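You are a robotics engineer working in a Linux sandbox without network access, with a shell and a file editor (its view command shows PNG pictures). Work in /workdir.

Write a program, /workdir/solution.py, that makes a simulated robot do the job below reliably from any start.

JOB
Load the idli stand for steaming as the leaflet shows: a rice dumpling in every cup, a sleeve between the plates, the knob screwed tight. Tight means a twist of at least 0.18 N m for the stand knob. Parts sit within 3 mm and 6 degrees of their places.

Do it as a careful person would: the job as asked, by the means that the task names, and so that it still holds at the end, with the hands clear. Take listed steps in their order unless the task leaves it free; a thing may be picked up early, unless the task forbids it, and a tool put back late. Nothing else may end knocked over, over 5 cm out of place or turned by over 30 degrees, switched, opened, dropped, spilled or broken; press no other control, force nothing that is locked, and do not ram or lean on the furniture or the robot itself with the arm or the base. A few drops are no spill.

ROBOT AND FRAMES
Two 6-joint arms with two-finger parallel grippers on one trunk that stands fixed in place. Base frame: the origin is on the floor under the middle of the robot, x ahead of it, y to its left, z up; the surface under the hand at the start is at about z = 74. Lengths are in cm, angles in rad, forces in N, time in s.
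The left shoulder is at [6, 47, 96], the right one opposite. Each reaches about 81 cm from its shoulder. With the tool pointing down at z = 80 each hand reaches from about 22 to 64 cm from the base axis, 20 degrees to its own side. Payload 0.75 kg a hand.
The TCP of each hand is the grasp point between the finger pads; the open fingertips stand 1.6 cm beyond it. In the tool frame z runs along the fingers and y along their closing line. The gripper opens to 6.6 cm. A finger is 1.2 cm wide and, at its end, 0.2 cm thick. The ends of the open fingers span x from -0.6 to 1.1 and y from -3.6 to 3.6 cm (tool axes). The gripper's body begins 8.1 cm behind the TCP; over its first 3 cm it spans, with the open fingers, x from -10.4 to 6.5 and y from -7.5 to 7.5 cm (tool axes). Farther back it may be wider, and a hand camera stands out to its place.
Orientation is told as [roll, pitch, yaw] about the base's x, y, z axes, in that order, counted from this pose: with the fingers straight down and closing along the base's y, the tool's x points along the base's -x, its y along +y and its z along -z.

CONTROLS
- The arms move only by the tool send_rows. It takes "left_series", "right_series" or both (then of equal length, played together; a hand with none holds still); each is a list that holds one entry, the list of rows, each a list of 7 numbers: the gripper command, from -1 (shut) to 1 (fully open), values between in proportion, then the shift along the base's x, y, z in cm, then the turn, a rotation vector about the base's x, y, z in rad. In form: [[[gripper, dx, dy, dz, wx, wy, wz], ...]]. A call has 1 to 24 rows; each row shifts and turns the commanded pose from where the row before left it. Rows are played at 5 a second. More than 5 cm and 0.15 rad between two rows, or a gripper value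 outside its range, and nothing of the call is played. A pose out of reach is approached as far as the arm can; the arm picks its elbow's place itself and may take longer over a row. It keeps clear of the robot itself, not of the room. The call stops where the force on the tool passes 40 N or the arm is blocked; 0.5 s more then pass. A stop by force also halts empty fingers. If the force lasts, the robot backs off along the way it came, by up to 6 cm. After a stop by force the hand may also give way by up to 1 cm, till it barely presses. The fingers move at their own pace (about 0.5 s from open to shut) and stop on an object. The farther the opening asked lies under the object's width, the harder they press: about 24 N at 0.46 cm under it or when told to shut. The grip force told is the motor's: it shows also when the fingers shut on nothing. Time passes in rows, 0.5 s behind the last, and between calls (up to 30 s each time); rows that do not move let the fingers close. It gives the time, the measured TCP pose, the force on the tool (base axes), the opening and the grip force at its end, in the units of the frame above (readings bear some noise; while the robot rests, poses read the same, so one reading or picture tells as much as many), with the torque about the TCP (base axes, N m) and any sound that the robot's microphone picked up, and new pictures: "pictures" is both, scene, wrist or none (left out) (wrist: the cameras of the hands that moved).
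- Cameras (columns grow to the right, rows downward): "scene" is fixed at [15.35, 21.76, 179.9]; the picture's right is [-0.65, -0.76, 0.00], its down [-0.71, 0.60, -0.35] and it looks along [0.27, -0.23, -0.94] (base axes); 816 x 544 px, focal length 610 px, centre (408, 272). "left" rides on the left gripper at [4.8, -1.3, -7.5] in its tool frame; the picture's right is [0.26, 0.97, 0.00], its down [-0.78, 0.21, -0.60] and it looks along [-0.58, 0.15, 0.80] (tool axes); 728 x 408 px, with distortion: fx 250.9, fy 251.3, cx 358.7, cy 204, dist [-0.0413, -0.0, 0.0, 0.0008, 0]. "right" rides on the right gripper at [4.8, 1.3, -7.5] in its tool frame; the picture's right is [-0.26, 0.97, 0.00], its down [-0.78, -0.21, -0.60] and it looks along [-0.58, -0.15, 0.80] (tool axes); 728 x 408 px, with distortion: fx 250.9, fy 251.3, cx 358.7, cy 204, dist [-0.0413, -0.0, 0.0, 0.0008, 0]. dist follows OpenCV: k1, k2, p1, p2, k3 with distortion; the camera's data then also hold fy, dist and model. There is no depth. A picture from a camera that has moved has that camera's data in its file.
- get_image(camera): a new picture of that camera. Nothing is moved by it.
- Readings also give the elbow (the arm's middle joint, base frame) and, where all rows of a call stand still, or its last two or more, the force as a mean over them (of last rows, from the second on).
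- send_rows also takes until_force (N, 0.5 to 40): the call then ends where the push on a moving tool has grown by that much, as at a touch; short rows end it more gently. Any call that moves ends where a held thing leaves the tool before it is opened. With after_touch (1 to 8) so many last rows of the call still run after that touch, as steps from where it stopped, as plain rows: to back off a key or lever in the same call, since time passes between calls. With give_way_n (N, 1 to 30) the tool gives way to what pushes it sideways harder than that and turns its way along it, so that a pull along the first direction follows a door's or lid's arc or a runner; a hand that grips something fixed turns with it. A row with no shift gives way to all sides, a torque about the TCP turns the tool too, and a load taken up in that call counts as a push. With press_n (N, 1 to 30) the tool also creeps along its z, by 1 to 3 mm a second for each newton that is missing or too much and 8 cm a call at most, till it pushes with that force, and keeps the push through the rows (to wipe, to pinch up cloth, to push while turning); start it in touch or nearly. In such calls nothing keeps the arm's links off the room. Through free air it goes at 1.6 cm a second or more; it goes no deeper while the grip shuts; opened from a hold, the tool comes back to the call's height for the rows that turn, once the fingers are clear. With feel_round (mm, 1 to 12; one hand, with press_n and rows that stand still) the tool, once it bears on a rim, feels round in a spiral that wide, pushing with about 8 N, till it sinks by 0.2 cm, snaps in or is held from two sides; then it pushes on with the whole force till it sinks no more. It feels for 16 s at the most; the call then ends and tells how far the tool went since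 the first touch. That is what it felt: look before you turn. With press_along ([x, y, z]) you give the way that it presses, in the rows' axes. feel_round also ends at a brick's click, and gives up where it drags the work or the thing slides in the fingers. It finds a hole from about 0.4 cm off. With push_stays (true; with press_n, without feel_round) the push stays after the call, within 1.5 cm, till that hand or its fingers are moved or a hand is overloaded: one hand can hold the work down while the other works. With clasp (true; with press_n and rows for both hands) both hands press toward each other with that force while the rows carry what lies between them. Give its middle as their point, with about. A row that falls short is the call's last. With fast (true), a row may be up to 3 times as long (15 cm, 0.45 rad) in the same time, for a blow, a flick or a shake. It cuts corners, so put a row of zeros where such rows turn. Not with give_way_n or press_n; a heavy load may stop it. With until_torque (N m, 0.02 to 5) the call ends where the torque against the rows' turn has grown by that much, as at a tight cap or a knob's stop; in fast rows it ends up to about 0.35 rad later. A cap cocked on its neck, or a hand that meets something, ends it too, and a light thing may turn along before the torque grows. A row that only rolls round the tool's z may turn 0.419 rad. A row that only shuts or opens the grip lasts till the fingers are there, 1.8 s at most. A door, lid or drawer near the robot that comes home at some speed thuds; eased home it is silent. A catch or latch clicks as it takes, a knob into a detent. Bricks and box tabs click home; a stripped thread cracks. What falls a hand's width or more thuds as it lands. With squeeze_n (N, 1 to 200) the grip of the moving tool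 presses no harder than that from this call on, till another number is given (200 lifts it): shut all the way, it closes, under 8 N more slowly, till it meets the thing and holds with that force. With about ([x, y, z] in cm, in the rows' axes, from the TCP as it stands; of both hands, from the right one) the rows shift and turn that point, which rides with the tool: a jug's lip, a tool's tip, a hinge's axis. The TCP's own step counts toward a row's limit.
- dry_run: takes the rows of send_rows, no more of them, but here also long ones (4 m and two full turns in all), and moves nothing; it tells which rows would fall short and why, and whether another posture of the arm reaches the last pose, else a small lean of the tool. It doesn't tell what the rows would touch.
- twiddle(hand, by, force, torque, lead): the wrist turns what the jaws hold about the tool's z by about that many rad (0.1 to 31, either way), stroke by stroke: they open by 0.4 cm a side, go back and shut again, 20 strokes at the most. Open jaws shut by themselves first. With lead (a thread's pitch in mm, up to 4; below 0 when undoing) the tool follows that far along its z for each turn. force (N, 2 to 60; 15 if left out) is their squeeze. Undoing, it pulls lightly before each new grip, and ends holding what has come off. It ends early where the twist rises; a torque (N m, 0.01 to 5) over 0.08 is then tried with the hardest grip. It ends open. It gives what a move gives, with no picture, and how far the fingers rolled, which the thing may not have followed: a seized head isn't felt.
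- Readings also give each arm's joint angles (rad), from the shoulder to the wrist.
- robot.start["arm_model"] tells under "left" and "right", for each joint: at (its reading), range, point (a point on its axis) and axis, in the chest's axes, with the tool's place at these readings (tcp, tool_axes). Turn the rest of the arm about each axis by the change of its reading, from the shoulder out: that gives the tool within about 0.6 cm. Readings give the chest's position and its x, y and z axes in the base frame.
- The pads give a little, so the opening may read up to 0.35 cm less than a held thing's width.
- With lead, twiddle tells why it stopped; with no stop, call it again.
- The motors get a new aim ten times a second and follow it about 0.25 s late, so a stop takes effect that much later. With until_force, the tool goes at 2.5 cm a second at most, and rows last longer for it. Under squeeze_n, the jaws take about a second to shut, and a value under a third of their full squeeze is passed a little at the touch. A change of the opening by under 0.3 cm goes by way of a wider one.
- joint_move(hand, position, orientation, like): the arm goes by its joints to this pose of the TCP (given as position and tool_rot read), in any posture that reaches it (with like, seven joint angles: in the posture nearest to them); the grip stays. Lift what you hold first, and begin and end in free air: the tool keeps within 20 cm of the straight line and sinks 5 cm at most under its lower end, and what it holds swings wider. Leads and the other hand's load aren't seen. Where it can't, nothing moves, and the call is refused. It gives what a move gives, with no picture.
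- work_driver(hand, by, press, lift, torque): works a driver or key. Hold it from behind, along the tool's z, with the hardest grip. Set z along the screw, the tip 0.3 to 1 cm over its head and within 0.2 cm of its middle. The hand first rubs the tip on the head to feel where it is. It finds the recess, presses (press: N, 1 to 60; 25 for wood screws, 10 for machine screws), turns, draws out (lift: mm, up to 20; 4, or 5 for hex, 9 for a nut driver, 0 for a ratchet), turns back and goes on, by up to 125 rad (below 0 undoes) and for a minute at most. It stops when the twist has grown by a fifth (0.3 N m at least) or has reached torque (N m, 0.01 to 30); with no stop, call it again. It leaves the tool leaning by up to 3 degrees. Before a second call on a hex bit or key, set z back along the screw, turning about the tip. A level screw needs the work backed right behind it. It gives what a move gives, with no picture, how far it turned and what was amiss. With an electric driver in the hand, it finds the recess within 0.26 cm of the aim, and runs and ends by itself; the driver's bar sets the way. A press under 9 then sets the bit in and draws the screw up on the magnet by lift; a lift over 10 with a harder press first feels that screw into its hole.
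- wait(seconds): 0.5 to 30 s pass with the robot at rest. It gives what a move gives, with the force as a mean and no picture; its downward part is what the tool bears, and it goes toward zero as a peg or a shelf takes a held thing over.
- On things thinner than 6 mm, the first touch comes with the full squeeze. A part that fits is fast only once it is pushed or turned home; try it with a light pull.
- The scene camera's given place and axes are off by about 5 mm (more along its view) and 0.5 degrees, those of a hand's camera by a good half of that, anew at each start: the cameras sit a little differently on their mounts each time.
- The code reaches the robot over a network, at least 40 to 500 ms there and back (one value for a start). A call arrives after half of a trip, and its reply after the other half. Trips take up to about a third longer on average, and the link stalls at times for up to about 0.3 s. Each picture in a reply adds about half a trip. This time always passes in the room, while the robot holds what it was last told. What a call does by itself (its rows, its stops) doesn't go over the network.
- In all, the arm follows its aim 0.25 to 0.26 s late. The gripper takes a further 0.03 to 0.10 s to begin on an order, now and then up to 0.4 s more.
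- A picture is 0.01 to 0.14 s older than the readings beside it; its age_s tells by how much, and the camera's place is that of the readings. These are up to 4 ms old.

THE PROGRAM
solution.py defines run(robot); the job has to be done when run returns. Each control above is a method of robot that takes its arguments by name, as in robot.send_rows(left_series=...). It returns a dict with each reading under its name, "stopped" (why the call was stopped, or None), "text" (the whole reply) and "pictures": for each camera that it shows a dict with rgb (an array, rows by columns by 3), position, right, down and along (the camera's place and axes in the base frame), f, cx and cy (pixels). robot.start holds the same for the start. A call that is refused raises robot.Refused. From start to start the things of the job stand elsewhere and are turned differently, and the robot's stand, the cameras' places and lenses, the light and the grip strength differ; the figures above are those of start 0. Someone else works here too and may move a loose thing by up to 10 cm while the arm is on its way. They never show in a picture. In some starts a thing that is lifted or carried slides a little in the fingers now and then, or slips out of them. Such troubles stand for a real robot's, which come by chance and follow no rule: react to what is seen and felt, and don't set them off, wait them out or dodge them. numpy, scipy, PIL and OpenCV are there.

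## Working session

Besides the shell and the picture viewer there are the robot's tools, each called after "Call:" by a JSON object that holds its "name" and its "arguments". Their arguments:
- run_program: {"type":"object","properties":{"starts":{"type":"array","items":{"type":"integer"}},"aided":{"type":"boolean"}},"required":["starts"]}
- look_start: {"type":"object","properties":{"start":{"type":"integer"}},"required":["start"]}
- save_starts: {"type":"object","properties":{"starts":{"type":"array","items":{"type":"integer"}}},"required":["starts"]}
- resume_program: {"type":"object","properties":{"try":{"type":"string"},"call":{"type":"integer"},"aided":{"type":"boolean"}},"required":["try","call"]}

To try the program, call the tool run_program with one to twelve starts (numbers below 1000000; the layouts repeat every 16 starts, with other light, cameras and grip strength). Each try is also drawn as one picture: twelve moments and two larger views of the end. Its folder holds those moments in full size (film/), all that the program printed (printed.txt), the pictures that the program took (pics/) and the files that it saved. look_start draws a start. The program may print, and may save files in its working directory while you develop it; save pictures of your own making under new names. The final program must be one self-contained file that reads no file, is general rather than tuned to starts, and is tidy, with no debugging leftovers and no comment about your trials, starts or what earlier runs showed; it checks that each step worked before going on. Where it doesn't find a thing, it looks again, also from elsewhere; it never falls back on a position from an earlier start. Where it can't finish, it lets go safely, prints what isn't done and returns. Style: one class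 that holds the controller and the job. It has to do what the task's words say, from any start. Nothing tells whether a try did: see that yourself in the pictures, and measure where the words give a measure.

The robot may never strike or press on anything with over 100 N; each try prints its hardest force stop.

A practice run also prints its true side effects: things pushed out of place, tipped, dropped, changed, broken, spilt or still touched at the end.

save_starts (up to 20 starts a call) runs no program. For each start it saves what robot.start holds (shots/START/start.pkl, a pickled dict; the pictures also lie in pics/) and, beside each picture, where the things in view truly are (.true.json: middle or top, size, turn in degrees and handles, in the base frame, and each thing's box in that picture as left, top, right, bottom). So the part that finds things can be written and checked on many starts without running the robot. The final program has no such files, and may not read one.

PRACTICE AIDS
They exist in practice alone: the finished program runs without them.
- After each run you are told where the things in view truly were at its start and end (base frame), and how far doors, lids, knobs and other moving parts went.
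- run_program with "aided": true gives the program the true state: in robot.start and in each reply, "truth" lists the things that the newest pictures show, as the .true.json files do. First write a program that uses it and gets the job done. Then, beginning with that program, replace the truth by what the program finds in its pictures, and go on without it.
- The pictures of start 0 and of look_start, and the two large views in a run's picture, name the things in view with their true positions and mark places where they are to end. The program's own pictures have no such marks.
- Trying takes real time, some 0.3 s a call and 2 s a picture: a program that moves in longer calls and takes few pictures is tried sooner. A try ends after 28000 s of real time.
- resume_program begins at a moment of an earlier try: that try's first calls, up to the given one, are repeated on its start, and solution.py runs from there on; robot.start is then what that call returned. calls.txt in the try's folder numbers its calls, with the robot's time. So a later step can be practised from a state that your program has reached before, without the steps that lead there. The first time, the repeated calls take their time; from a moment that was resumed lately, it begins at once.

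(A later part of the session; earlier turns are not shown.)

```bash
cd /workdir && sed -n 1,345p src/e_job.py
```

```text
    # ------------------------------------------------------------ keeping track of the parts

    @property
    def stand(self):
        return next((t for t in self.loose if t.part is STAND), None)

    def missing(self, part):
        known = self.loose + self.stack + [arm.held for arm in self.arms if arm.held]
        return part.count - sum(t.part is part for t in known)

    def forget(self, thing):
        self.loose = without(self.loose, [thing])

    def placed(self):
        """Whether the stand is where it is loaded."""
        return bool(self.stack) or self.stand is not None and apart(self.stand.place, SITE) < 2.5

    def on_plate(self, thing):
        """Whether a loose thing lies on the stand's upper plate."""
        return (bool(self.stack) and apart(thing.place, self.stand.place) < PLATE_RADIUS
                and thing.place[2] > self.on_stand(PLATE)[-1].place[2] + 0.8)

    def note(self, finds):
        """Adds those of the finds that can be parts whose places are not known."""
        for f in finds:
            near = self.loose + self.stack
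            if self.on_plate(f):
                near = self.upper_load() + [t for t in self.loose if self.on_plate(t)]
            taken = any(apart(middle_of(f), middle_of(t)) < np.sort([f.part.radius, t.part.radius]) @ [0.3, 1] for t in near)
            doubted = sum(t.part is f.part and apart(middle_of(f), middle_of(t)) < 1.5 for t in self.misses) > 1
            if self.missing(f.part) and not taken and not doubted:
                self.loose.append(make_thing(f.part, (*f.place[:2], TABLE) if f.part is STAND else f.place, f.axes))

    def note_large(self, view, parts=(STAND, PLATE, DUMPLING)):
        """Notes the parts on the table that one picture is enough to tell."""
        view = self.off_stand(view)
        for part in parts:
            if self.missing(part):
                self.note(survey(view, part, TABLE if part is STAND else BOARD))

    def off_stand(self, view):
        return hide(view, [hull for t in self.stack for hull in hulls_of(t)])

    def take_stock(self):
        """Looks over the table with both arms out of the way."""
        for arm in self.arms:
            self.park(arm)
        view = self.overview()
        if self.stack:
            self.trace_stand(view)
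        free = self.off_stand(view)
        self.loose = [t for t in self.loose if t.part in (SLEEVE, KNOB) or t.part is STAND and self.placed()
                      or visible(free, trace(free, t.part.rough, t.place, t.axes)[1]).mean() < 0.7]
        self.note_large(view)

    def search(self, spot, fallen=False):
        """Looks at a patch of the table from three sides, and notes the parts whose places are not known."""
        arm = self.left if spot[1] > 8 else self.right
        self.park(self.other(arm))
        self.grip(arm, OPEN)
        on_stand = self.stack and apart(spot, self.stand.place) < PLATE_RADIUS + 4
        deck = self.on_stand(PLATE)[-1].place[2] + DECK if on_stand else BOARD
        aim = vec(spot[0], spot[1], deck) + 3 * heading(bearing(arm.shoulder - spot))
        steep, flat = self.views(arm, aim, 8, 17, (0, 50, -50)), self.views(arm, aim, 35, 13, (25, -25, 0))
        order = (flat, steep) if apart(spot, arm.shoulder) > 58 else (steep, flat)
        views = list(itertools.islice(itertools.chain(*order), 3))
        for view in views:
            self.note_large(view)
        for part in (KNOB, SLEEVE, DUMPLING):
            if self.missing(part) and on_stand:
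                self.note([f for f in survey_views(views, part, [deck], fallen) if self.on_plate(f)])
            if self.missing(part) and part is not DUMPLING:
                self.note(survey_views([self.off_stand(view) for view in views], part, [TABLE, BOARD], fallen))

    def seek(self, part):
        """The loose parts of a kind, or those of them that lie on the stand. If none is known, it is searched for."""
        spots = [(65, -18), (63, -6), (63, -31), (50, -10), (48, -28), (34, -17), (34, -34), (44, 3), (60, 5),
                 (54, 36), (58, 17), (43, 15), (33, 22), (36, 42), (54, 54)]
        spots = spots[::-1] if part in (STAND, PLATE) else spots
        for fallen, spot in [(False, spot) for spot in spots[:3]] + [(True, spot) for spot in spots + [SITE[:2]]]:
            if any(t.part is part for t in self.loose):
                break
            self.search(vec(*spot, BOARD), fallen)
        found = [t for t in self.loose if t.part is part]
        if not found:
            raise RuntimeError(f"no {part.name} is to be seen")
        return [t for t in found if self.on_plate(t)] or found

    # ------------------------------------------------------------ taking and leaving

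    def ease(self, arm, thing, R):
        """How well the hand gets at a thing with this attitude; below 0 where it doesn't."""
        p = grasp_point(thing, R)
        path = [joints_for(arm, p + shift, R) for shift in (0, -2 * R[:, 2], -HOVER * R[:, 2], 3 * UP)]
        if any(q is None for q in path):
            return -9.0
        posts = self.posts(but=thing)
        posts = posts[posts[:, 3] + posts[:, 4] > middle_of(thing)[2]]
        gap = min(gap_to_posts(arm_balls(arm, q, thing.part.width + 1.6), posts) for q in path)
        posture = (min(min(q[4] for q in path), 0.7) + min(path[0][2] - ELBOW_BEND, 0.8)
                   + 5 * min(arm.limits[1][1] - path[0][1], 0.1))
        return gap - 0.2 if gap < 0.2 else min(gap, 1.3) + posture - 0.1 * abs(path[0][3]) - 0.1 * abs(path[0][5])

    def best_attitude(self, arm, thing, tilts, turns=range(-90, 91, 15)):
        """The easiest attitude for a thing, with its ease."""
        options = [attitude(bearing(thing.place - arm.shoulder) + deg(turn), deg(tilt))
                   for tilt in tilts for turn in turns]
        return max(((self.ease(arm, thing, R), R) for R in options), key=lambda option: option[0])

    def close_on(self, arm, thing, R, higher=0.0):
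        """Brings the open fingers around a thing from nearby, and shuts them."""
        p = grasp_point(thing, R) + higher * UP
        self.move(arm, p - 2.5 * R[:, 2], R)
        self.move(arm, p, R, speed=5.0, within=0.15, relax=True)
        self.grip(arm, 0, squeeze_n=thing.part.squeeze)
        arm.gripped = max(arm.width, thing.part.width - 0.3)
        if abs(arm.width - thing.part.width + 0.1) > 0.4:
            raise RuntimeError(f"the {thing.part.name} was not gripped well")

    def take(self, arm, thing, R):
        """Picks up a loose thing with this attitude."""
        part = thing.part
        self.park(self.other(arm))
        self.grip(arm, min(part.width + 2.2, 5.3))
        self.travel(arm, grasp_point(thing, R) - HOVER * R[:, 2], R)
        pose = {} if upright(thing.axes) else dict(lean=0.1, axes=thing.axes)
        found = locate(self.look(arm), part, thing.place, 1.6, 0.9, **pose)
        if found is None or pose and found.quality < 0.65:
            self.misses.append(thing)
            self.lost.append(thing)
            self.forget(thing)
            raise RuntimeError(f"the {part.name} is not where it was")
        vars(thing).update(vars(make_thing(part, found.place, found.axes)))
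        self.close_on(arm, thing, R)
        self.forget(thing)
        hold(arm, thing)
        arm.held.offset[1] = 0
        if part is STAND and apart(thing.place, arm.shoulder) > 50:
            self.carry(arm, vec(min(thing.place[0], 44), thing.place[1], thing.place[2] + 1.2), R, learn=False)
        self.carry(arm, np.r_[in_hand(arm).place[:2], thing.place[2] + 3], R, speed=6.0, within=0.8)

    def inspect(self, arm):
        """Measures how the held part sits in the fingers, in which it may have swung; gives the picture."""
        view, held = self.look(arm), in_hand(arm)
        pivot = held.place + held.part.grasp * held.axes[:, 2]
        lean, swings = (0.06, (0, 5, -5, 10, -10, 15, -15)) if held.part is PLATE else (0.04, (0, 10, -10))
        for swing in (rot(deg(angle) * arm.R[:, 1]) for angle in swings):
            found = locate(view, held.part, pivot + swing @ (held.place - pivot), 0.6, 0.8, lean, swing @ held.axes,
                           lenient=held.part is KNOB)
            if found:
                hold(arm, found)
                break
        return view

    def carry(self, arm, place, R, **options):
        """Moves the held thing straight to a place nearby."""
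        self.move(arm, place - R @ arm.held.offset, R, **options)

    def release(self, arm, spare=1.6):
        """Opens the fingers and draws them back along their length."""
        arm.held, arm.load = None, 0.0
        self.grip(arm, min(arm.width + spare, OPEN))
        self.move(arm, arm.p - HOVER * arm.R[:, 2], arm.R, speed=6.0)

    def lower(self, arm, place, R, first=1.0):
        """Lets the held thing down over a place, in small steps from the height first on, till it rests."""
        self.carry(arm, place + first * UP, R, speed=4.0)
        for height in np.arange(first - 0.4, -2.1, -0.4):
            self.carry(arm, place + height * UP, R, speed=4.0, learn=False)
            if in_hand(arm).place[2] - place[2] - height > 0.35 + 0.04 * arm.load:
                return self.press(arm, 0)
        raise RuntimeError(f"the {arm.held.part.name} finds nothing to rest on")

    def set_aside(self, arm):
        """Puts the held thing on a free patch of the table, as upright as the hand can hold it there."""
        part = arm.held.part
        spots = [make_thing(part, (x, arm.sign * y, TABLE)) for x in (30, 33, 27) for y in (22, 28, 34)]
        spot = max(spots, key=lambda s: min([apart(s.place, t.place) - t.part.radius - part.radius
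                                             for t in self.loose] + [5]))
        tilt = math.degrees(righting(part, arm.held.turn[:, 2])[0])
        R = self.best_attitude(arm, spot, [tilt], range(-180, 180, 15))[1]
        landed = Record(part=part, place=np.zeros(3), axes=R @ arm.held.turn)
        place = spot.place - np.vstack(hulls_of(landed))[:, 2].min() * UP
        self.travel(arm, place + 3 * UP - R @ arm.held.offset, R)
        self.lower(arm, place, R, first=2.5 if part is STAND else 1.0)
        self.loose.append(make_thing(part, spot.place, landed.axes if part is PLATE else EYE))
        self.release(arm)

    def put_right(self, things):
        """Sets one of these things on a free patch, upright if that can be done; else a dumpling that hems it in."""
        options = []
        for thing, arm in itertools.product(things, self.arms):
            axis = thing.axes[:, 2]
            yaws = bearing(axis) + vec(0, TAU / 2) if abs(axis[2]) < 0.7 else np.arange(24) * TAU / 24
            for R in (attitude(yaw, deg(tilt)) for yaw in yaws for tilt in range(-39, 55, 6)):
                ease, lean = self.ease(arm, thing, R), righting(thing.part, R.T @ axis)[1]
                if ease > 0:
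                    options.append((ease - 8 * lean - 20 * (arm is self.left), arm, thing, R))
        for dumpling in [] if options else self.loose:
            distance = min(apart(dumpling.place, middle_of(t)) for t in things)
            if dumpling.part is DUMPLING and 0 < distance < 9:
                ease, R = self.best_attitude(self.right, dumpling, (12, 20, 28, 36))
                options += [(-distance, self.right, dumpling, R)] * (ease > 0)
        if not options:
            raise RuntimeError(f"the {things[0].part.name} is out of the hands' reach")
        _, arm, thing, R = max(options, key=lambda option: option[0])
        self.take(arm, thing, R)
        self.set_aside(arm)

    def fetch(self, part, tilts):
        """Takes a sleeve or the knob upright into the right hand, with one of these tilts; gives the attitude."""
        for _ in range(6):
            things = self.seek(part)
            options = [(*self.best_attitude(self.right, t, tilts), t) for t in things if upright(t.axes)]
            ease, R, thing = max(options, key=lambda option: option[0], default=(-1, None, None))
            if ease > 0:
                self.take(self.right, thing, R)
                return R
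            self.put_right(things)
        raise RuntimeError(f"the {part.name} is not to be got at")

    # ------------------------------------------------------------ what is on the stand

    def on_stand(self, part):
        return [t for t in self.stack if t.part is part]

    def unstack(self, things):
        self.stack = without(self.stack, things)

    def rod_top(self):
        return self.stand.place + ROD_TOP * UP

    def seat(self):
        """Where the next part comes to rest on the rod."""
        height = COLLAR_TOP + HUB_TOP * len(self.on_stand(PLATE)) + SLEEVE_TOP * len(self.on_stand(SLEEVE))
        return self.stand.place + height * UP

    def shift_stand(self, place):
        shift = np.r_[(place - self.stand.place)[:2], 0]
        for t in self.stack + [self.stand]:
            t.place = t.place + shift

    def cups(self):
        """Where dumplings sit in the upper plate, the farthest from the right arm first."""
        plate = self.on_stand(PLATE)[-1]
        return sorted((plate.place + plate.axes @ cup + CUP_FLOOR * UP for cup in cup_places()),
                      key=lambda cup: -apart(cup, self.right.shoulder))

    def upper_load(self):
        """The parts that are on the upper plate."""
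        return [t for t in self.stack if t.place[2] > self.on_stand(PLATE)[-1].place[2]]

    def empty_cups(self):
        return [cup for cup in self.cups() if all(apart(cup, t.place) > 2.5 for t in self.upper_load())]

    def off_centre(self):
        """The dumplings on the upper plate that lie too far from the middles of their cups."""
        limit = 0.22 if self.touch_ups < 8 else 0.35
        return [t for t in self.upper_load()
                if t.part is DUMPLING and min(apart(t.place, cup) for cup in self.cups()) > limit]

    def wanted_yaw(self, below):
        """The turn of a plate: the lowest has no cup behind the rod for the right hand, the others are staggered."""
        if not below:
            return bearing(self.stand.place - self.right.shoulder) + TAU / 8
        yaws = [bearing(t.axes[:, 0]) + (len(below) - k) * TAU / 8 for k, t in enumerate(below)]
        return yaws[0] + np.mean([wrap(yaw - yaws[0], TAU / 4) for yaw in yaws])

    def stagger_error(self):
        """How far the upper plate is turned from sitting staggered on those below."""
        *below, plate = self.on_stand(PLATE)
        return wrap(bearing(plate.axes[:, 0]) - self.wanted_yaw(below), TAU / 4) if below else 0.0

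    def update_stand(self, found):
        """Notes the stand's place and turn from a sighting of its upper plate."""
        plates = self.on_stand(PLATE)
        plate = plates[-1]
        as_one = apart(found.place, plate.place) > 0.8 or len(plates) == self.settled
        self.shift_stand(found.place)
        turn = rz(wrap(bearing(found.axes[:, 0]) - bearing(plate.axes[:, 0]), TAU / 4))
        for t in self.stack if as_one else self.upper_load() + [plate]:
            t.place, t.axes = plate.place + turn @ (t.place - plate.place), turn @ t.axes

    def measure_plate(self, view, reach):
        """Finds the upper plate in a picture and notes its turn and the stand's place; None if unseen."""
        plate = self.on_stand(PLATE)[-1]
        hands = [in_hand(arm) for arm in self.arms if arm.held]
        view = hide(view, [hull for t in self.upper_load() + hands for hull in hulls_of(t)])
        tries = (locate(view, PLATE, plate.place, reach, 0.5, 0.01, axes) for axes in (plate.axes, None))
        found = max((f for f in tries if f and abs(f.place[2] - plate.place[2]) < 1),
                    key=lambda f: f.quality, default=None)
        if found:
            self.update_stand(found)
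        return found

    def trace_stand(self, view):
        """Looks all over a picture for the upper plate, in case the loaded stand was moved."""
        plate = self.on_stand(PLATE)[-1]
        found = min(survey(view, PLATE, plate.place[2]), key=lambda f: apart(f.place, plate.place), default=None)
        if found and 1.5 < apart(found.place, plate.place) < 13:
            self.update_stand(found)

    def sits(self, view, part, place, rise):
        """The part as it is seen at about a place, or None; rise is how much too high this picture shows things."""
        shown = place + rise * UP
        if part is SLEEVE:
            return make_thing(part, place) if has_sleeve(view, shown) else None
        if part is KNOB:
            found = locate(view, KNOB, shown + 0.4 * UP, 0.3, 0.55)
            fits = found and apart(found.place, place) < 0.6 and -0.45 < found.place[2] - shown[2] < 1.1
            return make_thing(part, np.r_[place[:2], found.place[2] - rise]) if fits else None
        view = hide(view, [hull for t in self.on_stand(KNOB) if norm(t.place - view.position) < norm(place - view.position)
                           for hull in hulls_of(t)])
        found = locate(view, DUMPLING, shown, 0.6, 0.15)
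        if found is None or apart(found.place, place) > 0.9 or abs(found.place[2] - shown[2]) > 0.35:
            return None
        found = fit(view, dumpling_outline, shown, EYE, [0.5, 0.5, 0.02, 0, 0, 0], start=np.r_[found.place[:2], shown[2]])
        return make_thing(part, found.place - rise * UP if found.seen * found.quality > 0.6 else place)

    def review(self, *expected):
        """Looks at the stand, from more sides if need be, and notes what is on its upper plate."""
        self.park(self.left)
        self.stack += expected
        seen, doubtful = [], None
        for view in self.views(self.right, self.seat() - 1.5 * UP, 32, 18, (-35, 35, 0)):
            if len(self.on_stand(PLATE)) == len(self.on_stand(SLEEVE)):
                found = locate(view, PLATE, self.seat(), 2.0, 0.6)
                if found and abs(found.place[2] - self.seat()[2]) < 1:
                    self.stack.append(make_thing(PLATE, self.seat(), found.axes))
            if not self.stack:
                found = locate(view, STAND, self.stand.place, 2.0, 0.6)
                if found:
                    return self.shift_stand(found.place)
                continue
            found, plate = self.measure_plate(view, 2.0), self.on_stand(PLATE)[-1]
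            if found is None:
                self.trace_stand(view)
                continue
            places = [(DUMPLING, cup) for cup in self.cups()]
            places.append((SLEEVE if len(self.on_stand(PLATE)) < PLATE.count else KNOB, plate.place + HUB_TOP * UP))
            for part, place in places:
                thing = all(apart(place, t.place) > 2.5 for t in seen) and self.sits(view, part, place,
                                                                                     found.place[2] - plate.place[2])
                if thing:
```

```bash
cd /workdir && sed -n 346,680p src/e_job.py; cat src/z_run.py
```

```text
                    self.unstack([t for t in self.upper_load() if apart(t.place, place) < 2.5])
                    self.stack.append(thing)
                    seen.append(thing)
            doubtful = without(self.upper_load(), seen)
            if not doubtful:
                return
        if doubtful is None:
            if not self.stack:
                self.forget(self.stand)
            raise RuntimeError("the stand is not where it was")
        self.unstack(doubtful)
        raise RuntimeError(f"a {doubtful[0].part.name} is not seen in its place")

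    # ------------------------------------------------------------ putting parts on the rod

    def find_stand(self, arm):
        """Measures the held part, and the upper plate beyond it; gives how much too high things show."""
        found = self.measure_plate(self.inspect(arm), 1.2)
        if found is None:
            raise RuntimeError("the stand is not where it was")
        return found.place[2] - self.on_stand(PLATE)[-1].place[2]

    def watch_plate(self, arm):
        """The level shift that brings the held plate over the rod, as the other hand sees it from two sides."""
        top, held, sides, offsets = self.rod_top(), in_hand(arm), [], []
        for view in self.views(self.other(arm), top - 0.5 * UP, 56, 14, (-35, 35, 0, -50, 50)):
            found = locate(view, PLATE, held.place, 0.9, 0.5, 0.01, held.axes, lenient=True)
            rod = found and locate_rod(hide(view, hulls_of(found)), self.stand.place, self.seat()[2] - TABLE)
            if rod:
                sides.append(heading(bearing(top - view.position) + TAU / 4)[:2])
                offsets.append(sides[-1] @ (rod.place - found.place)[:2])
                if len(sides) > 1 and np.linalg.svd(sides)[1][1] > 0.5:
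                    return np.r_[np.linalg.lstsq(np.array(sides), offsets, rcond=None)[0], 0]
        raise RuntimeError("the rod's end is not to be seen from two sides")

    def hover(self, arm, R, back=0.0):
        """Brings the held part above the rod, or so much short of it."""
        place = self.rod_top() + 2.5 * UP - back * heading(bearing(R[:, 2]))
        self.travel(arm, place - R @ arm.held.offset, R)

    def aim_plate(self, arm, R):
        """Holds a plate level and rightly turned over the rod; gives the rod's top and the attitude."""
        self.hover(arm, R)
        self.inspect(arm)
        yaw = bearing(in_hand(arm).axes[:, 0])
        R = rz(yaw + wrap(self.wanted_yaw(self.on_stand(PLATE)) - yaw, TAU / 4)) @ arm.held.turn.T
        self.carry(arm, self.rod_top() + 1.8 * UP, R, speed=5.0, within=0.2, relax=True)
        return np.r_[(in_hand(arm).place + self.watch_plate(arm))[:2], self.rod_top()[2]], R

    def aim_sleeve(self, arm, R):
        """Holds a sleeve upright over the rod; gives the rod's top and the attitude."""
        self.hover(arm, R, back=3 + self.rod_top()[2] - self.seat()[2])
        before = self.stand.place
        rise = self.find_stand(arm)
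        if apart(before, self.stand.place) < 0.6:
            self.shift_stand(before)
        R = rz(bearing((R @ arm.held.turn)[:, 0])) @ arm.held.turn.T
        self.carry(arm, self.rod_top() + 1.6 * UP, R, speed=5.0, within=0.2, relax=True)
        rod = locate_rod(self.inspect(arm), self.stand.place, self.seat()[2] - TABLE)
        if rod is None or apart(rod.place, self.stand.place) > 0.6:
            raise RuntimeError("the rod is not where it was")
        return rod.place + rise * UP, R

    def push_down(self, arm, R, top, depths):
        """Slides the held part down the rod to these depths below its top; False where it sticks."""
        self.carry(arm, top + 0.6 * UP, R, speed=2.0, within=0.1)
        for depth in depths:
            self.carry(arm, top - depth * UP, R, speed=1.5 if depth < 2 else 4.0, learn=False)
            if in_hand(arm).place[2] > top[2] - depth + (0.6 if depth < 1.2 else 0.9):
                return False
        return True

    def nudges(self, R):
        """The small shifts with which a part is tried on the rod, one after the other."""
        along = bearing(R[:, 2] - R[:, 0])
        return [0 * UP] + [0.16 * heading(along + deg(angle)) for angle in (0, 180, 90, -90)] + [0 * UP]

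    def slide_on(self, arm, R, aim):
        """Puts the held part on the rod and down on the stack."""
        for nudge in self.nudges(R):
            top, R = aim(arm, R)
            way = self.rod_top()[2] - self.seat()[2] + 0.1
            if self.push_down(arm, R, top + nudge, [1.0, *np.linspace(1.8, way, int(way / 3) + 2)]):
                return self.release(arm)
            self.carry(arm, top + 2.5 * UP, R, speed=4.0, learn=False)
        raise RuntimeError(f"the {arm.held.part.name} does not go on the rod")

    def regrip(self, arm, height):
        """Lets go of the knob, turns the wrist back and grips again with the tool at a height."""
        self.press(arm, 0)
        place = np.r_[arm.p[:2], height]
        self.grip(arm, KNOB.width + 1.0)
        self.roll(arm, -STROKE)
        self.move(arm, place, arm.R, speed=2.0, learn=False, relax=True)
        self.grip(arm, 0)
        if abs(arm.width - KNOB.width) > 0.4:
            raise RuntimeError("the knob was not gripped well")

    # ------------------------------------------------------------ the steps of the job

    def prepare(self):
        for arm in self.arms:
            self.jump(arm, joints_for(arm, *self.rest_pose(arm)))
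        self.calibrate()
        self.take_stock()
        self.ready = True

    def bring_stand(self):
        """Carries the stand by its rod to where both arms reach it."""
        arm, stand = self.left, self.seek(STAND)[0]
        self.take(arm, stand, self.best_attitude(arm, stand, [48], (-30, -40, -20, 30))[1])
        for place in (vec(SITE[0] + 1, stand.place[1], TABLE), SITE):
            R = attitude(bearing(place - arm.shoulder) - deg(30), deg(48))
            self.travel(arm, place + 3 * UP - R @ arm.held.offset, R)
            self.carry(arm, place + 3 * UP, R, within=0.6)
        self.lower(arm, SITE, R, first=2.5)
        self.loose.append(make_thing(STAND, SITE))
        self.release(arm, 3.0)
        self.review()

    def add_plate(self):
        """Holds a plate by two flats of its eight-sided hub, so that its turn in the hand stays."""
        arm, count = self.left, len(self.on_stand(PLATE))
        plate = min(self.seek(PLATE), key=lambda t: apart(t.place, arm.shoulder))
        wanted, handy = self.wanted_yaw(self.on_stand(PLATE)), bearing(self.stand.place - arm.shoulder) - deg(40)
        last = handy + wrap(wanted + TAU / 16 - handy, TAU / 8)
        first = last + bearing(plate.axes[:, 0]) - wanted - bearing(plate.place - arm.shoulder)
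        turn = math.degrees(wrap(first + deg(40), TAU / 4)) - 40
        options = [self.best_attitude(arm, plate, [40], [turn + quarter]) for quarter in (0, 90, -90)]
        self.take(arm, plate, next((R for ease, R in options if ease > 1), options[0][1]))
        self.slide_on(arm, attitude(last, deg(40)), self.aim_plate)
        self.review()
        if len(self.on_stand(PLATE)) == count:
            raise RuntimeError("the plate is not seen on the stand")

    def fill_cup(self, arm, cup, R, drop):
        """Lets the held dumpling, which hovers over a cup, down into it."""
        rise = self.find_stand(arm)
        cup = min(self.cups(), key=lambda each: apart(each, cup))
        self.carry(arm, cup + (rise + drop) * UP, R, speed=5.0, within=0.1, relax=True)
        self.release(arm, 0.9)
        self.stack.append(make_thing(DUMPLING, cup))
        if not self.empty_cups() or not self.sits(self.look(arm), DUMPLING, cup, rise):
            self.review()

    def add_dumpling(self):
        arm, seat = self.right, make_thing(DUMPLING, self.empty_cups()[0] + DROP * UP)
        leaving = {tilt: self.best_attitude(arm, seat, [tilt], range(-120, 121, 10)) for tilt in (12, 20, 28, 36)}
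        for dumpling in sorted(self.seek(DUMPLING), key=lambda t: -t.place[0]):
            taking = {tilt: self.best_attitude(arm, dumpling, [tilt]) for tilt in leaving}
            tilt = max(leaving, key=lambda t: min(taking[t][0], leaving[t][0]) - 0.005 * t)
            if min(taking[tilt][0], leaving[tilt][0]) > 0:
                break
        else:
            return self.put_right(self.seek(DUMPLING))
        self.take(arm, dumpling, taking[tilt][1])
        R = leaving[tilt][1]
        self.travel(arm, seat.place + 3 * UP - R @ arm.held.offset, R)
        self.fill_cup(arm, seat.place, R, DROP)

    def centre_dumpling(self):
        """Takes up a dumpling that lies off the middle of its cup, and puts it in anew."""
        arm, dumpling = self.right, self.off_centre()[0]
        self.touch_ups += 1
        self.unstack([dumpling])
        R = self.best_attitude(arm, make_thing(DUMPLING, dumpling.place + 0.5 * UP), (12, 20, 28), range(-120, 121, 10))[1]
        self.stack.append(dumpling)
        self.grip(arm, DUMPLING.width + 1.1)
        self.travel(arm, grasp_point(dumpling, R) - HOVER * R[:, 2], R)
        found = locate(self.look(arm), DUMPLING, dumpling.place, 0.6, 0.4)
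        if found is None:
            raise RuntimeError("the dumpling is not where it was")
        self.unstack([dumpling])
        self.close_on(arm, found, R, higher=0.45)
        hold(arm, found)
        self.carry(arm, found.place + 3 * UP, R, speed=5.0, relax=True)
        self.fill_cup(arm, dumpling.place, R, DROP - 0.45)

    def turn_plate(self):
        """Turns the upper plate on the rod by its hub till it sits staggered."""
        arm, plate, error = self.right, self.on_stand(PLATE)[-1], self.stagger_error()
        self.touch_ups += 1
        own = bearing(plate.place - arm.shoulder)
        R = attitude(own + wrap(bearing(plate.axes[:, 0]) + TAU / 16 - own, TAU / 8), 0)
        self.grip(arm, PLATE.width + 1.2)
        self.travel(arm, grasp_point(plate, R) + HOVER * UP, R)
        found = self.measure_plate(self.look(arm), 1.0)
        if found is None:
            raise RuntimeError("the plate is not where it was")
        self.close_on(arm, found, R)
        self.move(arm, arm.p, rz(-error) @ arm.R, learn=False, relax=True)
        self.release(arm, 1.2)
        self.review()

    def add_sleeve(self):
        arm, self.settled = self.right, len(self.on_stand(PLATE))
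        R = self.fetch(SLEEVE, (42, 45, 48, 51, 54))
        R = attitude(bearing(self.stand.place - arm.shoulder) + deg(28), math.acos(-R[2, 2]))
        self.slide_on(arm, R, self.aim_sleeve)
        self.review(make_thing(SLEEVE, self.seat()))

    def add_knob(self):
        """Sets the knob on the rod from above and gives it a first turn."""
        arm, self.settled = self.right, PLATE.count
        self.fetch(KNOB, [0])
        R = attitude(bearing(self.stand.place - arm.shoulder) + deg(75), 0)
        for nudge in self.nudges(R):
            self.hover(arm, R)
            self.carry(arm, self.rod_top() + 1.2 * UP, R, speed=5.0, within=0.2, relax=True)
            top = self.find_stand(arm) * UP + self.rod_top() + nudge
            if self.push_down(arm, R, top, [1.0]) and in_hand(arm).place[2] < top[2] - 0.35:
                arm.held = None
                self.stack.append(make_thing(KNOB, self.rod_top() - 0.65 * UP))
                self.roll(arm, STROKE)
                self.press(arm, 0)
                return self.release(arm, 1.0)
            self.carry(arm, top + 2.5 * UP, R, speed=4.0, learn=False)
        raise RuntimeError("the knob does not go on the rod")

    def tighten(self):
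        """Screws the knob down and tight, bearing down on it so that the stand does not turn along."""
        arm, knob = self.right, self.on_stand(KNOB)[0]
        R = attitude(bearing(self.stand.place - arm.shoulder), 0)
        self.grip(arm, KNOB.width + 1.0)
        self.travel(arm, grasp_point(knob, R) + HOVER * UP, R)
        found = self.measure_plate(self.look(arm), 1.2)
        if found is None:
            raise RuntimeError("the stand is not where it was")
        self.close_on(arm, knob, R)
        torques, turned = [0.0], 0.0
        while torques[-1] < TIGHT:
            if turned > 55 or sum(torque > SNUG for torque in torques) > 40:
                raise RuntimeError("the knob does not get tight")
            step, force = (0.15, 22) if max(torques[-2:]) > SNUG else (0.45, 10)
            if arm.q[5] + step > STROKE + 0.15:
                self.regrip(arm, grasp_point(knob, R)[2])
            self.press(arm, force)
            torques.append(self.roll(arm, arm.command[5] + step))
            turned += step
            knob.place[2] = max(knob.place[2] - PITCH * step / TAU, self.seat()[2])
        self.press(arm, 0)
        self.release(arm, 1.2)
        self.review()
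        self.tight = self.on_stand(KNOB)[0].place[2] < self.seat()[2] + 0.35
        if not self.tight:
            raise RuntimeError("the knob has not come down on the plate")

    # ------------------------------------------------------------ the job

    def next_step(self):
        """The leaflet's next step, judged by what is on the stand; None when all is done."""
        plates = len(self.on_stand(PLATE))
        if not self.ready:
            return self.prepare
        if not self.placed():
            return self.bring_stand
        if plates == len(self.on_stand(SLEEVE)):
            return self.add_plate
        if self.empty_cups():
            return self.add_dumpling
        if self.off_centre():
            return self.centre_dumpling
        if self.on_stand(KNOB):
            return None if self.tight else self.tighten
        if abs(self.stagger_error()) > deg(2.5 if self.touch_ups < 8 else 5):
            return self.turn_plate
        return self.add_sleeve if plates < PLATE.count else self.add_knob

    def free(self, arm):
        """Brings a hand that met with trouble into free air, and puts down what it holds."""
        self.call("wait", seconds=0.5)
        if arm.held and arm.width < 0.78 * arm.gripped:
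            self.lost.append(in_hand(arm))
            arm.held = None
        arm.load *= bool(arm.held)
        if arm.held:
            at = in_hand(arm).place
            on_rod = self.stand and apart(at, self.stand.place) < 1.5
            way = max(TABLE + ROD_TOP + 1.5 - at[2] if on_rod else 0, 1.5) * UP
        else:
            self.grip(arm, max(arm.opening, min(arm.gripped + 1.5, OPEN)))
            way = -HOVER * arm.R[:, 2] * (self.gaps(arm, [arm.q])[0] < 3 or arm.p[2] < 85)
        if arm.adrift:
            count = int(norm(way)) + 1
            self.send(arm, [np.r_[way / count, 0, 0, 0]] * count)
            self.jump(arm, arm.q)
        elif norm(way):
            self.move(arm, arm.p + way, arm.R, speed=5.0, learn=False)
        if arm.held:
            self.set_aside(arm)

    def recover(self):
        """After trouble: frees the hands, and looks anew at the table and the stand."""
        for arm in self.arms:
            self.free(arm)
        self.take_stock()
        if self.placed():
            self.review()
        while self.lost:
            thing = self.lost.pop()
            if self.missing(thing.part):
                self.search(thing.place, fallen=True)

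    def attempt(self, step, *arguments):
        """Does a step; False if it met with trouble."""
        try:
            step(*arguments)
        except (RuntimeError, self.robot.Refused) as trouble:
            print(f"Trouble: {trouble}.")
            return False
        return True

    def work(self):
        """Does step after step, till all is done or many steps have brought nothing more on the stand."""
        step, most, idle = self.next_step(), 0, 0
        while step and idle < 24:
            step = self.next_step() if self.attempt(step) else self.recover
            most, idle = (len(self.stack), 0) if len(self.stack) > most else (most, idle + 1)
        for arm in self.arms:
            if any(self.attempt(self.free, arm) for _ in range(3)):
                self.attempt(self.park, arm)
        self.report()

    def report(self):
        counts = {part.name: part.count - len(self.on_stand(part)) for part in (PLATE, DUMPLING, SLEEVE, KNOB)}
        undone = [f"{name}s still to be put on: {count}" for name, count in counts.items() if count]
        if self.stack and self.off_centre():
            undone.append("a dumpling lies off the middle of its cup")
        if not self.tight:
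            undone.append("the knob is not screwed tight")
        print(f"Not done: {'; '.join(undone)}." if undone else "Done: the stand is loaded and its knob is tight.")


def run(robot):
    IdliLoader(robot).work()
```

```bash
cd /workdir && cat mk.sh dev/dbg.py dev/e6.py dev/e12.py dev/w.py dev/ed.py; ls runs | tail -30
```

```text
#!/bin/bash
# usage: mk.sh experiment.py [state.pkl]
cd /workdir
cat src/[a-y]_*.py dev/dbg.py > solution.py
if [ -n "$2" ]; then python3 -c "import base64,sys;print('BLOB=base64.b64decode(%r)'%base64.b64encode(open('$2','rb').read()))" >> solution.py; fi
cat $1 >> solution.py
python3 -c "import solution"


import pickle, traceback, time, os, zlib, base64
np.set_printoptions(precision=2,suppress=True,linewidth=200)
import builtins
def print(*a,**k):
    with open('log.txt','a') as f: builtins.print(*a,file=f,**k)
    if a and str(a[0]).startswith(('Trouble','END','Not done','Done')): builtins.print('#%d'%SPY[0].n,*a,**k)
class Spy:
    def __init__(s,robot,n=0): s.r=robot; s.start=robot.start; s.Refused=robot.Refused; s.truth=robot.start.get('truth'); s.n=n; s.t=0; s.last=robot.start; s.tt={}
    def __getattr__(s,name):
        def f(**k):
            if s.t>CAP[0]: raise TimeoutError('cap')
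            o=getattr(s.r,name)(**k); s.n+=1; s.t=o.get('time',s.t)
            if 'left_position' in o: s.last=o
            if 'truth' in o: s.truth=o['truth']
            extra=[l for l in o['text'].split('\n') if not l.startswith(('time','left_','right_','chest','taken','left joints allow','right joints allow','truth','stops so far'))]
            if o.get('stopped') or extra: print('  #%d %s'%(s.n,name),o.get('stopped'),extra)
            for t in s.truth or []:
                c=t['centre']
                if t['name'] in('idli plate','idli stand') and apart(c,SITE)<2.5 and c[2]<87.6:
                    key=(t['name'],round(c[2])); old=s.tt.get(key)
                    if old and (abs(wrap(t['yaw']-old[2],360))>=2 or apart(c,old)>=0.2): print('   SHIFT #%d'%s.n,key,old,'->',(*c[:2],t['yaw']),[f.name for f in traceback.extract_stack() if f.name not in('f','send','call','play','follow','move','run')][-3:]); old=None
                    if not old: s.tt[key]=(*c[:2],t['yaw'])
            if o.get('stopped') and 'left the tool' in o['stopped']: print('   SLIP',s.t,o['left_position'],o['right_position'])
            if TRACE[0] and name!='get_image':
                a,w=TRACE[0]; print('      #%d t=%.1f'%(s.n,s.t),o[a+'_position'],'w',o[a+'_grip_width'],o[a+'_finger_force'],'F',o[a+'_ft_force'],[(*t['centre'],t['yaw'],t['tilt']) for t in s.truth or [] if any(x in t['name'] for x in w) and apart(t['centre'],o[a+'_position'])<7])
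            return o
        return f
CAP=[1350]; TRACE=[None]; SPY=[None]; VIEWS={}; FITS=[]; VERBOSE=[True]
def tr(job,name,near=None): return [(*t['centre'],t['yaw'],t['tilt']) for t in job.robot.truth or [] if name in t['name'] and (near is None or apart(t['centre'],near)<9)]
_mv=make_view
def make_view(picture,position,axes):
    v=_mv(picture,position,axes); v.n=SPY[0].n if SPY[0] else 0
    VIEWS[v.n]=(dict({k:picture[k] for k in picture if k!='rgb'},png=cv2.imencode('.png',picture['rgb'])[1]),position,axes); return v
def _log(view,name,guess,f,extra=()):
    FITS.append((view.n,name,guess,f and (f.place,f.axes,f.quality,f.seen),np.packbits(view.hidden),extra))
    if VERBOSE[0]: print('    #%d %s'%(view.n,name),guess,f and ('d',(f.place-guess).round(2).tolist(),'q %.2f seen %.2f'%(f.quality,f.seen),np.degrees(rotvec(f.axes)).round(1).tolist()))
_loc=locate
def locate(view,part,guess,*a,**k):
    f=_loc(view,part,guess,*a,**k); _log(view,part.name,guess.copy(),f,(a,k)); return f
_rod=locate_rod
def locate_rod(view,foot,low):
    f=_rod(view,foot,low)
    if f: f.axes,f.seen=EYE,0
    _log(view,'rod',foot+ROD_TOP*UP,f,low); return f
def _wrap(name,show):
    g=getattr(IdliLoader,name)
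    def f(self,*a,**k):
        r=g(self,*a,**k)
        if VERBOSE[0]: show(self,r,*a,**k)
        return r
    setattr(IdliLoader,name,f)
def _mvshow(s,r,arm,p,R,**k):
    if k.get('speed',8)<=5 and VERBOSE[0]>1: print('    #%d move'%s.robot.n,arm.name[0],p,'err',arm.p-p,np.degrees(rotvec(arm.R@R.T)).round(1),'F',s.robot.last[arm.name+'_ft_force'],'w',arm.width)
_wrap('move',_mvshow)
def _off(s,arm):
    st=tr(s,'idli stand'); return [vec(*t[:2])-st[0][:2] for t in tr(s,arm.held.part.name,SITE) if t[2]>90 and st and t[2]<97 and (arm.held.part is not PLATE or t[2]>91)]
_pd=IdliLoader.push_down
def push_down(s,arm,R,top,depths):
    c=s.carry; log=[]
    def carry(arm,place,R,**k):
        c(arm,place,R,**k); log.append('%.1f:%s%s'%(place[2]-top[2],(in_hand(arm).place-place).round(2),_off(s,arm) if len(log)<2 else ''))
    s.carry=carry
    try: r=_pd(s,arm,R,top,depths)
    finally: del s.carry; print('   PUSH #%d'%s.robot.n,arm.held and arm.held.part.name,*log)
    print('   PUSHED',r); return r
IdliLoader.push_down=push_down
_wrap('roll',lambda s,r,arm,a,**k:print('   roll #%d %.2f'%(s.robot.n,arm.q[5]),arm.p,'M',s.robot.last['right_torque'][2],'F',s.robot.last['right_ft_force'],r,tr(s,'knob'),tr(s,'idli stand')))
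_wrap('take',lambda s,r,arm,t,R:print('   took t=%.1f'%s.robot.t,t.part.name,t.place,'yaw %.0f tilt %.0f'%(np.degrees(bearing(R[:,2])),np.degrees(math.acos(-R[2,2]))),'w',arm.width,tr(s,t.part.name,t.place)))
_wrap('search',lambda s,r,spot,fallen=0:print('   searched #%d t=%.0f'%(s.robot.n,s.robot.t),spot,fallen,[(t.part.name,t.place,t.axes[:,2]) for t in s.loose if t.part in (SLEEVE,KNOB) or s.on_plate(t)],'missing',[s.missing(p) for p in PARTS.values()]))
_wrap('set_aside',lambda s,r,arm:print('   set aside #%d'%s.robot.n,s.loose[-1].part.name,s.loose[-1].place,tr(s,s.loose[-1].part.name,s.loose[-1].place)))
PARTS={p.name:p for p in (STAND,PLATE,DUMPLING,SLEEVE,KNOB)}
def _enc(t): return t and dict(vars(t),part=t.part.name)
def _dec(t): return t and Record(**dict(t,part=PARTS[t['part']]))
def state(x):
    return pickle.dumps(dict(n=x.robot.n,arms=[dict(vars(a),held=_enc(a.held)) for a in x.arms],scene_error=x.scene_error,tight=x.tight,settled=x.settled,touch_ups=x.touch_ups,ready=x.ready,**{k:[_enc(t) for t in getattr(x,k)] for k in ('loose','stack','misses','lost')}))
def restore(robot,blob):
    d=pickle.loads(blob); x=object.__new__(IdliLoader); x.robot=SPY[0]=Spy(robot,d['n']); x.scene_error=d['scene_error']; x.tight=d.get('tight',False); x.settled=d.get('settled',0); x.touch_ups=d.get('touch_ups',0); x.ready=d.get('ready',True)
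    x.arms=x.left,x.right=tuple(Record(**dict(a,held=_dec(a['held']))) for a in d['arms'])
    for k in ('loose','stack','misses','lost'): setattr(x,k,[_dec(t) for t in d.get(k,[])])
    return x
def mark(x,label):
    print('== #%d t=%.0f %s'%(x.robot.n,x.robot.t,label)); open('state_%d.pkl'%x.robot.n,'wb').write(state(x))
def dump(): pickle.dump((VIEWS,FITS),open('fits.pkl','wb'))

def tall(x): return [(t['name'].split()[-1][:5],*t['centre'],t['yaw'],t['tilt']) for t in x.robot.truth or [] if apart(t['centre'],SITE)<9]
def _step(name):
    g=getattr(IdliLoader,name)
    def f(self):
        mark(self,name)
        try: g(self)
        finally: print('T',tall(self))
    f.__name__=name; setattr(IdliLoader,name,f)
for _n in 'bring_stand add_plate add_dumpling centre_dumpling turn_plate add_sleeve add_knob tighten recover'.split():
    if hasattr(IdliLoader,_n): _step(_n)
def run(robot):
    r=SPY[0]=Spy(robot); x=IdliLoader(r); L,R=x.arms; VERBOSE[0]=1
    try:
        for a in x.arms: x.jump(a,joints_for(a,*x.rest_pose(a)))
        x.calibrate()
        x.take_stock()
        x.work()
        mark(x,'end')
    except Exception as e: print('END',[f.name for f in traceback.extract_tb(e.__traceback__)],repr(e))
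    dump()
def run(robot):
    r=SPY[0]=Spy(robot); x=IdliLoader(r); L,R=x.arms; VERBOSE[0]=1
    rng=np.random.default_rng(int(abs(robot.start['left_position'][0]*1000+robot.start['right_position'][1]*77))); D=[]
    def small(): return [t for t in r.truth if 'sleeve' in t['name'] or 'knob' in t['name']]
    def keep(kind,v,**k): D.append(dict(kind=kind,n=v.n,hidden=np.packbits(v.hidden),truth=small(),all=r.truth,**k))
    try:
        for a in x.arms: x.jump(a,joints_for(a,*x.rest_pose(a)))
        x.calibrate(); x.take_stock()
        x.seek(SLEEVE); x.seek(KNOB)
        todo=[t for t in x.loose if t.part in (SLEEVE,KNOB)]
        x.park(R); keep('over',x.overview())
        for t in todo:
          try:
            mark(x,'drop '+t.part.name)
            A=x.best_attitude(R,t,[42,45,48,51,54] if t.part is SLEEVE else [25,35,45])[1]
            x.take(R,t,A)
            s=rng.uniform(.1,.8); at=t.place*(1-s)+vec(33,-16,0)*s; at[2]=80+14*s
            A=attitude(bearing(at-R.shoulder)+deg(20),math.acos(-A[2,2]))
            x.travel(R,at-A@R.held.offset,A)
            q=R.q.copy(); q[5]+=rng.choice([-1,1])*rng.uniform(.2,.7); x.play(R,[q],10)
            at=in_hand(R).place; R.held=None; R.load=0; x.grip(R,5); x.call('wait',seconds=1.0)
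            x.park(R); keep('over',x.overview(),at=at,part=t.part.name); print('DROP',t.part.name,at,small())
            g=vec(at[0],at[1],BOARD)
            for tilt,dist,turns in ((0,16,(0,)),(12,15,(-50,50)),(35,13,(25,))):
                for v in x.views(R,g,tilt,dist,turns): keep('far',v,at=at,part=t.part.name); print('  seen',[(t['name'],t['centre'],t['yaw'],t['tilt']) for t in small()])
            c=[u for d in D[-5:] if d.get('part')==t.part.name for u in d['truth'] if t.part.name in u['name']]
            if c:
                g=vec(*min(c,key=lambda u:apart(u['centre'],at))['centre'])
                for tilt,dist,turns in ((10,6,(-30,)),(35,6,(30,))):
                    for v in x.views(R,g,tilt,dist,turns): keep('near',v,at=at,part=t.part.name)
          except RuntimeError as e:
            print('Trouble',e); x.free(R)
    except Exception as e: print('END',[f.name for f in traceback.extract_tb(e.__traceback__)],repr(e))
    dump(); pickle.dump(D,open('drops.pkl','wb'))
def run(robot):
    x=restore(robot,BLOB); L,R=x.arms; VERBOSE[0]=1; CAP[0]=2000
    try:
        x.work()
        mark(x,'end')
    except Exception as e: print('END',[f.name for f in traceback.extract_tb(e.__traceback__)],repr(e))
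    dump()
def sub(f,a,b,new):
    s=open(f).read(); i=s.index(a); j=s.index(b,i) if b else len(s); open(f,'w').write(s[:i]+new+s[j:])
def rep(f,a,b):
    s=open(f).read(); assert a in s,a; open(f,'w').write(s.replace(a,b))
A,B,C,D,J='src/a_base.py','src/b_find.py','src/c_arm.py','src/d_ctl.py','src/e_job.py'
014_start3
015_start1
015_start3
016_start3
017_start1
017_start3
017_start4
017_start6
018_start4
019_start1
020_start1
021_start10
021_start11
021_start12
021_start13
021_start2
021_start3
021_start5
021_start6
021_start7
021_start8
022_start5
023_start10
023_start11
023_start2
023_start3
023_start5
023_start6
023_start7
023_start8
```

```bash
cd /workdir && grep -n "def locate_rod" -A22 src/*.py | head -60; ls src; nproc; free -g
```

```text
a_base.py
b_find.py
c_arm.py
d_ctl.py
e_job.py
z_run.py
2
               total        used        free      shared  buff/cache   available
Mem:               3           0           3           0           0           3
Swap:              0           0           0
```

```bash
cd /workdir && grep -n "def locate_rod" -A22 src_v4/*.py | head -60; ls -d src_v*; python3 -m pyflakes --version; grep -n "locate_rod" runs/02[23]*/*.py 2>/dev/null | head; ls runs/022_start5
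```

```text
src_v4/b_find.py:94:def locate_rod(view, foot, low):
src_v4/b_find.py-95-    """The top of the stand's rod, by its two flanks above the height low; None if they are unseen."""
src_v4/b_find.py-96-    side, step = heading(bearing(foot - view.position) + TAU / 4), 0.025
src_v4/b_find.py-97-    depths, across = np.arange(0.2, min(ROD_TOP - low - 0.2, 6), 0.1), np.arange(-80, 81) * step
src_v4/b_find.py-98-    pixels = project(view, foot + (ROD_TOP - depths)[:, None, None] * UP + across[:, None] * side)
src_v4/b_find.py-99-    pixel = norm(foot + ROD_TOP * UP - view.position) / view.focal[0] / step
src_v4/b_find.py-100-    strip = gaussian_filter1d(cv2.blur(sample(view.lab, pixels), (1, 5)), 0.5 * pixel, axis=1, order=1)
src_v4/b_find.py-101-    slope, seen = pixel * np.linalg.norm(strip, axis=2), 1.0 * visible(view, pixels)
src_v4/b_find.py-102-    edges = seen * slope / (slope + gaussian_filter1d(slope, 3 * pixel, axis=1) + 0.5)
src_v4/b_find.py-103-    offsets, radius = across[28:-28], np.where(depths < THREAD, THREAD_RADIUS, ROD_RADIUS)
src_v4/b_find.py-104-    scores = np.ones(len(offsets))
src_v4/b_find.py-105-    for flank in (offsets[:, None] - radius, offsets[:, None] + radius):
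src_v4/b_find.py-106-        at = np.broadcast_arrays(np.arange(len(depths)), (flank - across[0]) / step)
src_v4/b_find.py-107-        found, rows = (map_coordinates(image, at, order=1).sum(1) for image in (edges, seen))
src_v4/b_find.py-108-        scores *= np.sqrt(found / np.maximum(rows, 15))
src_v4/b_find.py-109-    best = int(np.argmax(scores))
src_v4/b_find.py-110-    if scores[best] < 0.47:
src_v4/b_find.py-111-        return None
src_v4/b_find.py-112-    return Record(place=foot + ROD_TOP * UP + offsets[best] * side, quality=scores[best])
src_v4/b_find.py-113-
src_v4/b_find.py-114-
src_v4/b_find.py-115-def survey(view, part, level):
src_v4/b_find.py-116-    """All parts of one kind that a picture shows at about this level within the arms' reach."""
src_v1
src_v2
src_v3
src_v4
runs/022_start5/solution.py:458:def locate_rod(view, foot, low):
runs/022_start5/solution.py:1241:            rod = found and locate_rod(hide(view, hulls_of(found)), self.stand.place, self.seat()[2] - TABLE)
runs/022_start5/solution.py:1272:        rod = locate_rod(self.inspect(arm), self.stand.place, self.seat()[2] - TABLE)
runs/022_start5/solution.py:1559:_rod=locate_rod
runs/022_start5/solution.py:1560:def locate_rod(view,foot,low):
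runs/023_start10/solution.py:462:def locate_rod(view, foot, low):
runs/023_start10/solution.py:1250:            rod = found and locate_rod(hide(view, hulls_of(found)), self.stand.place, self.seat()[2] - TABLE)
runs/023_start10/solution.py:1281:        rod = locate_rod(self.inspect(arm), self.stand.place, self.seat()[2] - TABLE)
runs/023_start10/solution.py:1568:_rod=locate_rod
runs/023_start10/solution.py:1569:def locate_rod(view,foot,low):
calls.txt
film
film.png
fits.pkl
log.txt
pics
printed.txt
solution.py
state_405.pkl
state_445.pkl
state_539.pkl
state_558.pkl
state_575.pkl
python3.13: No module named pyflakes
```

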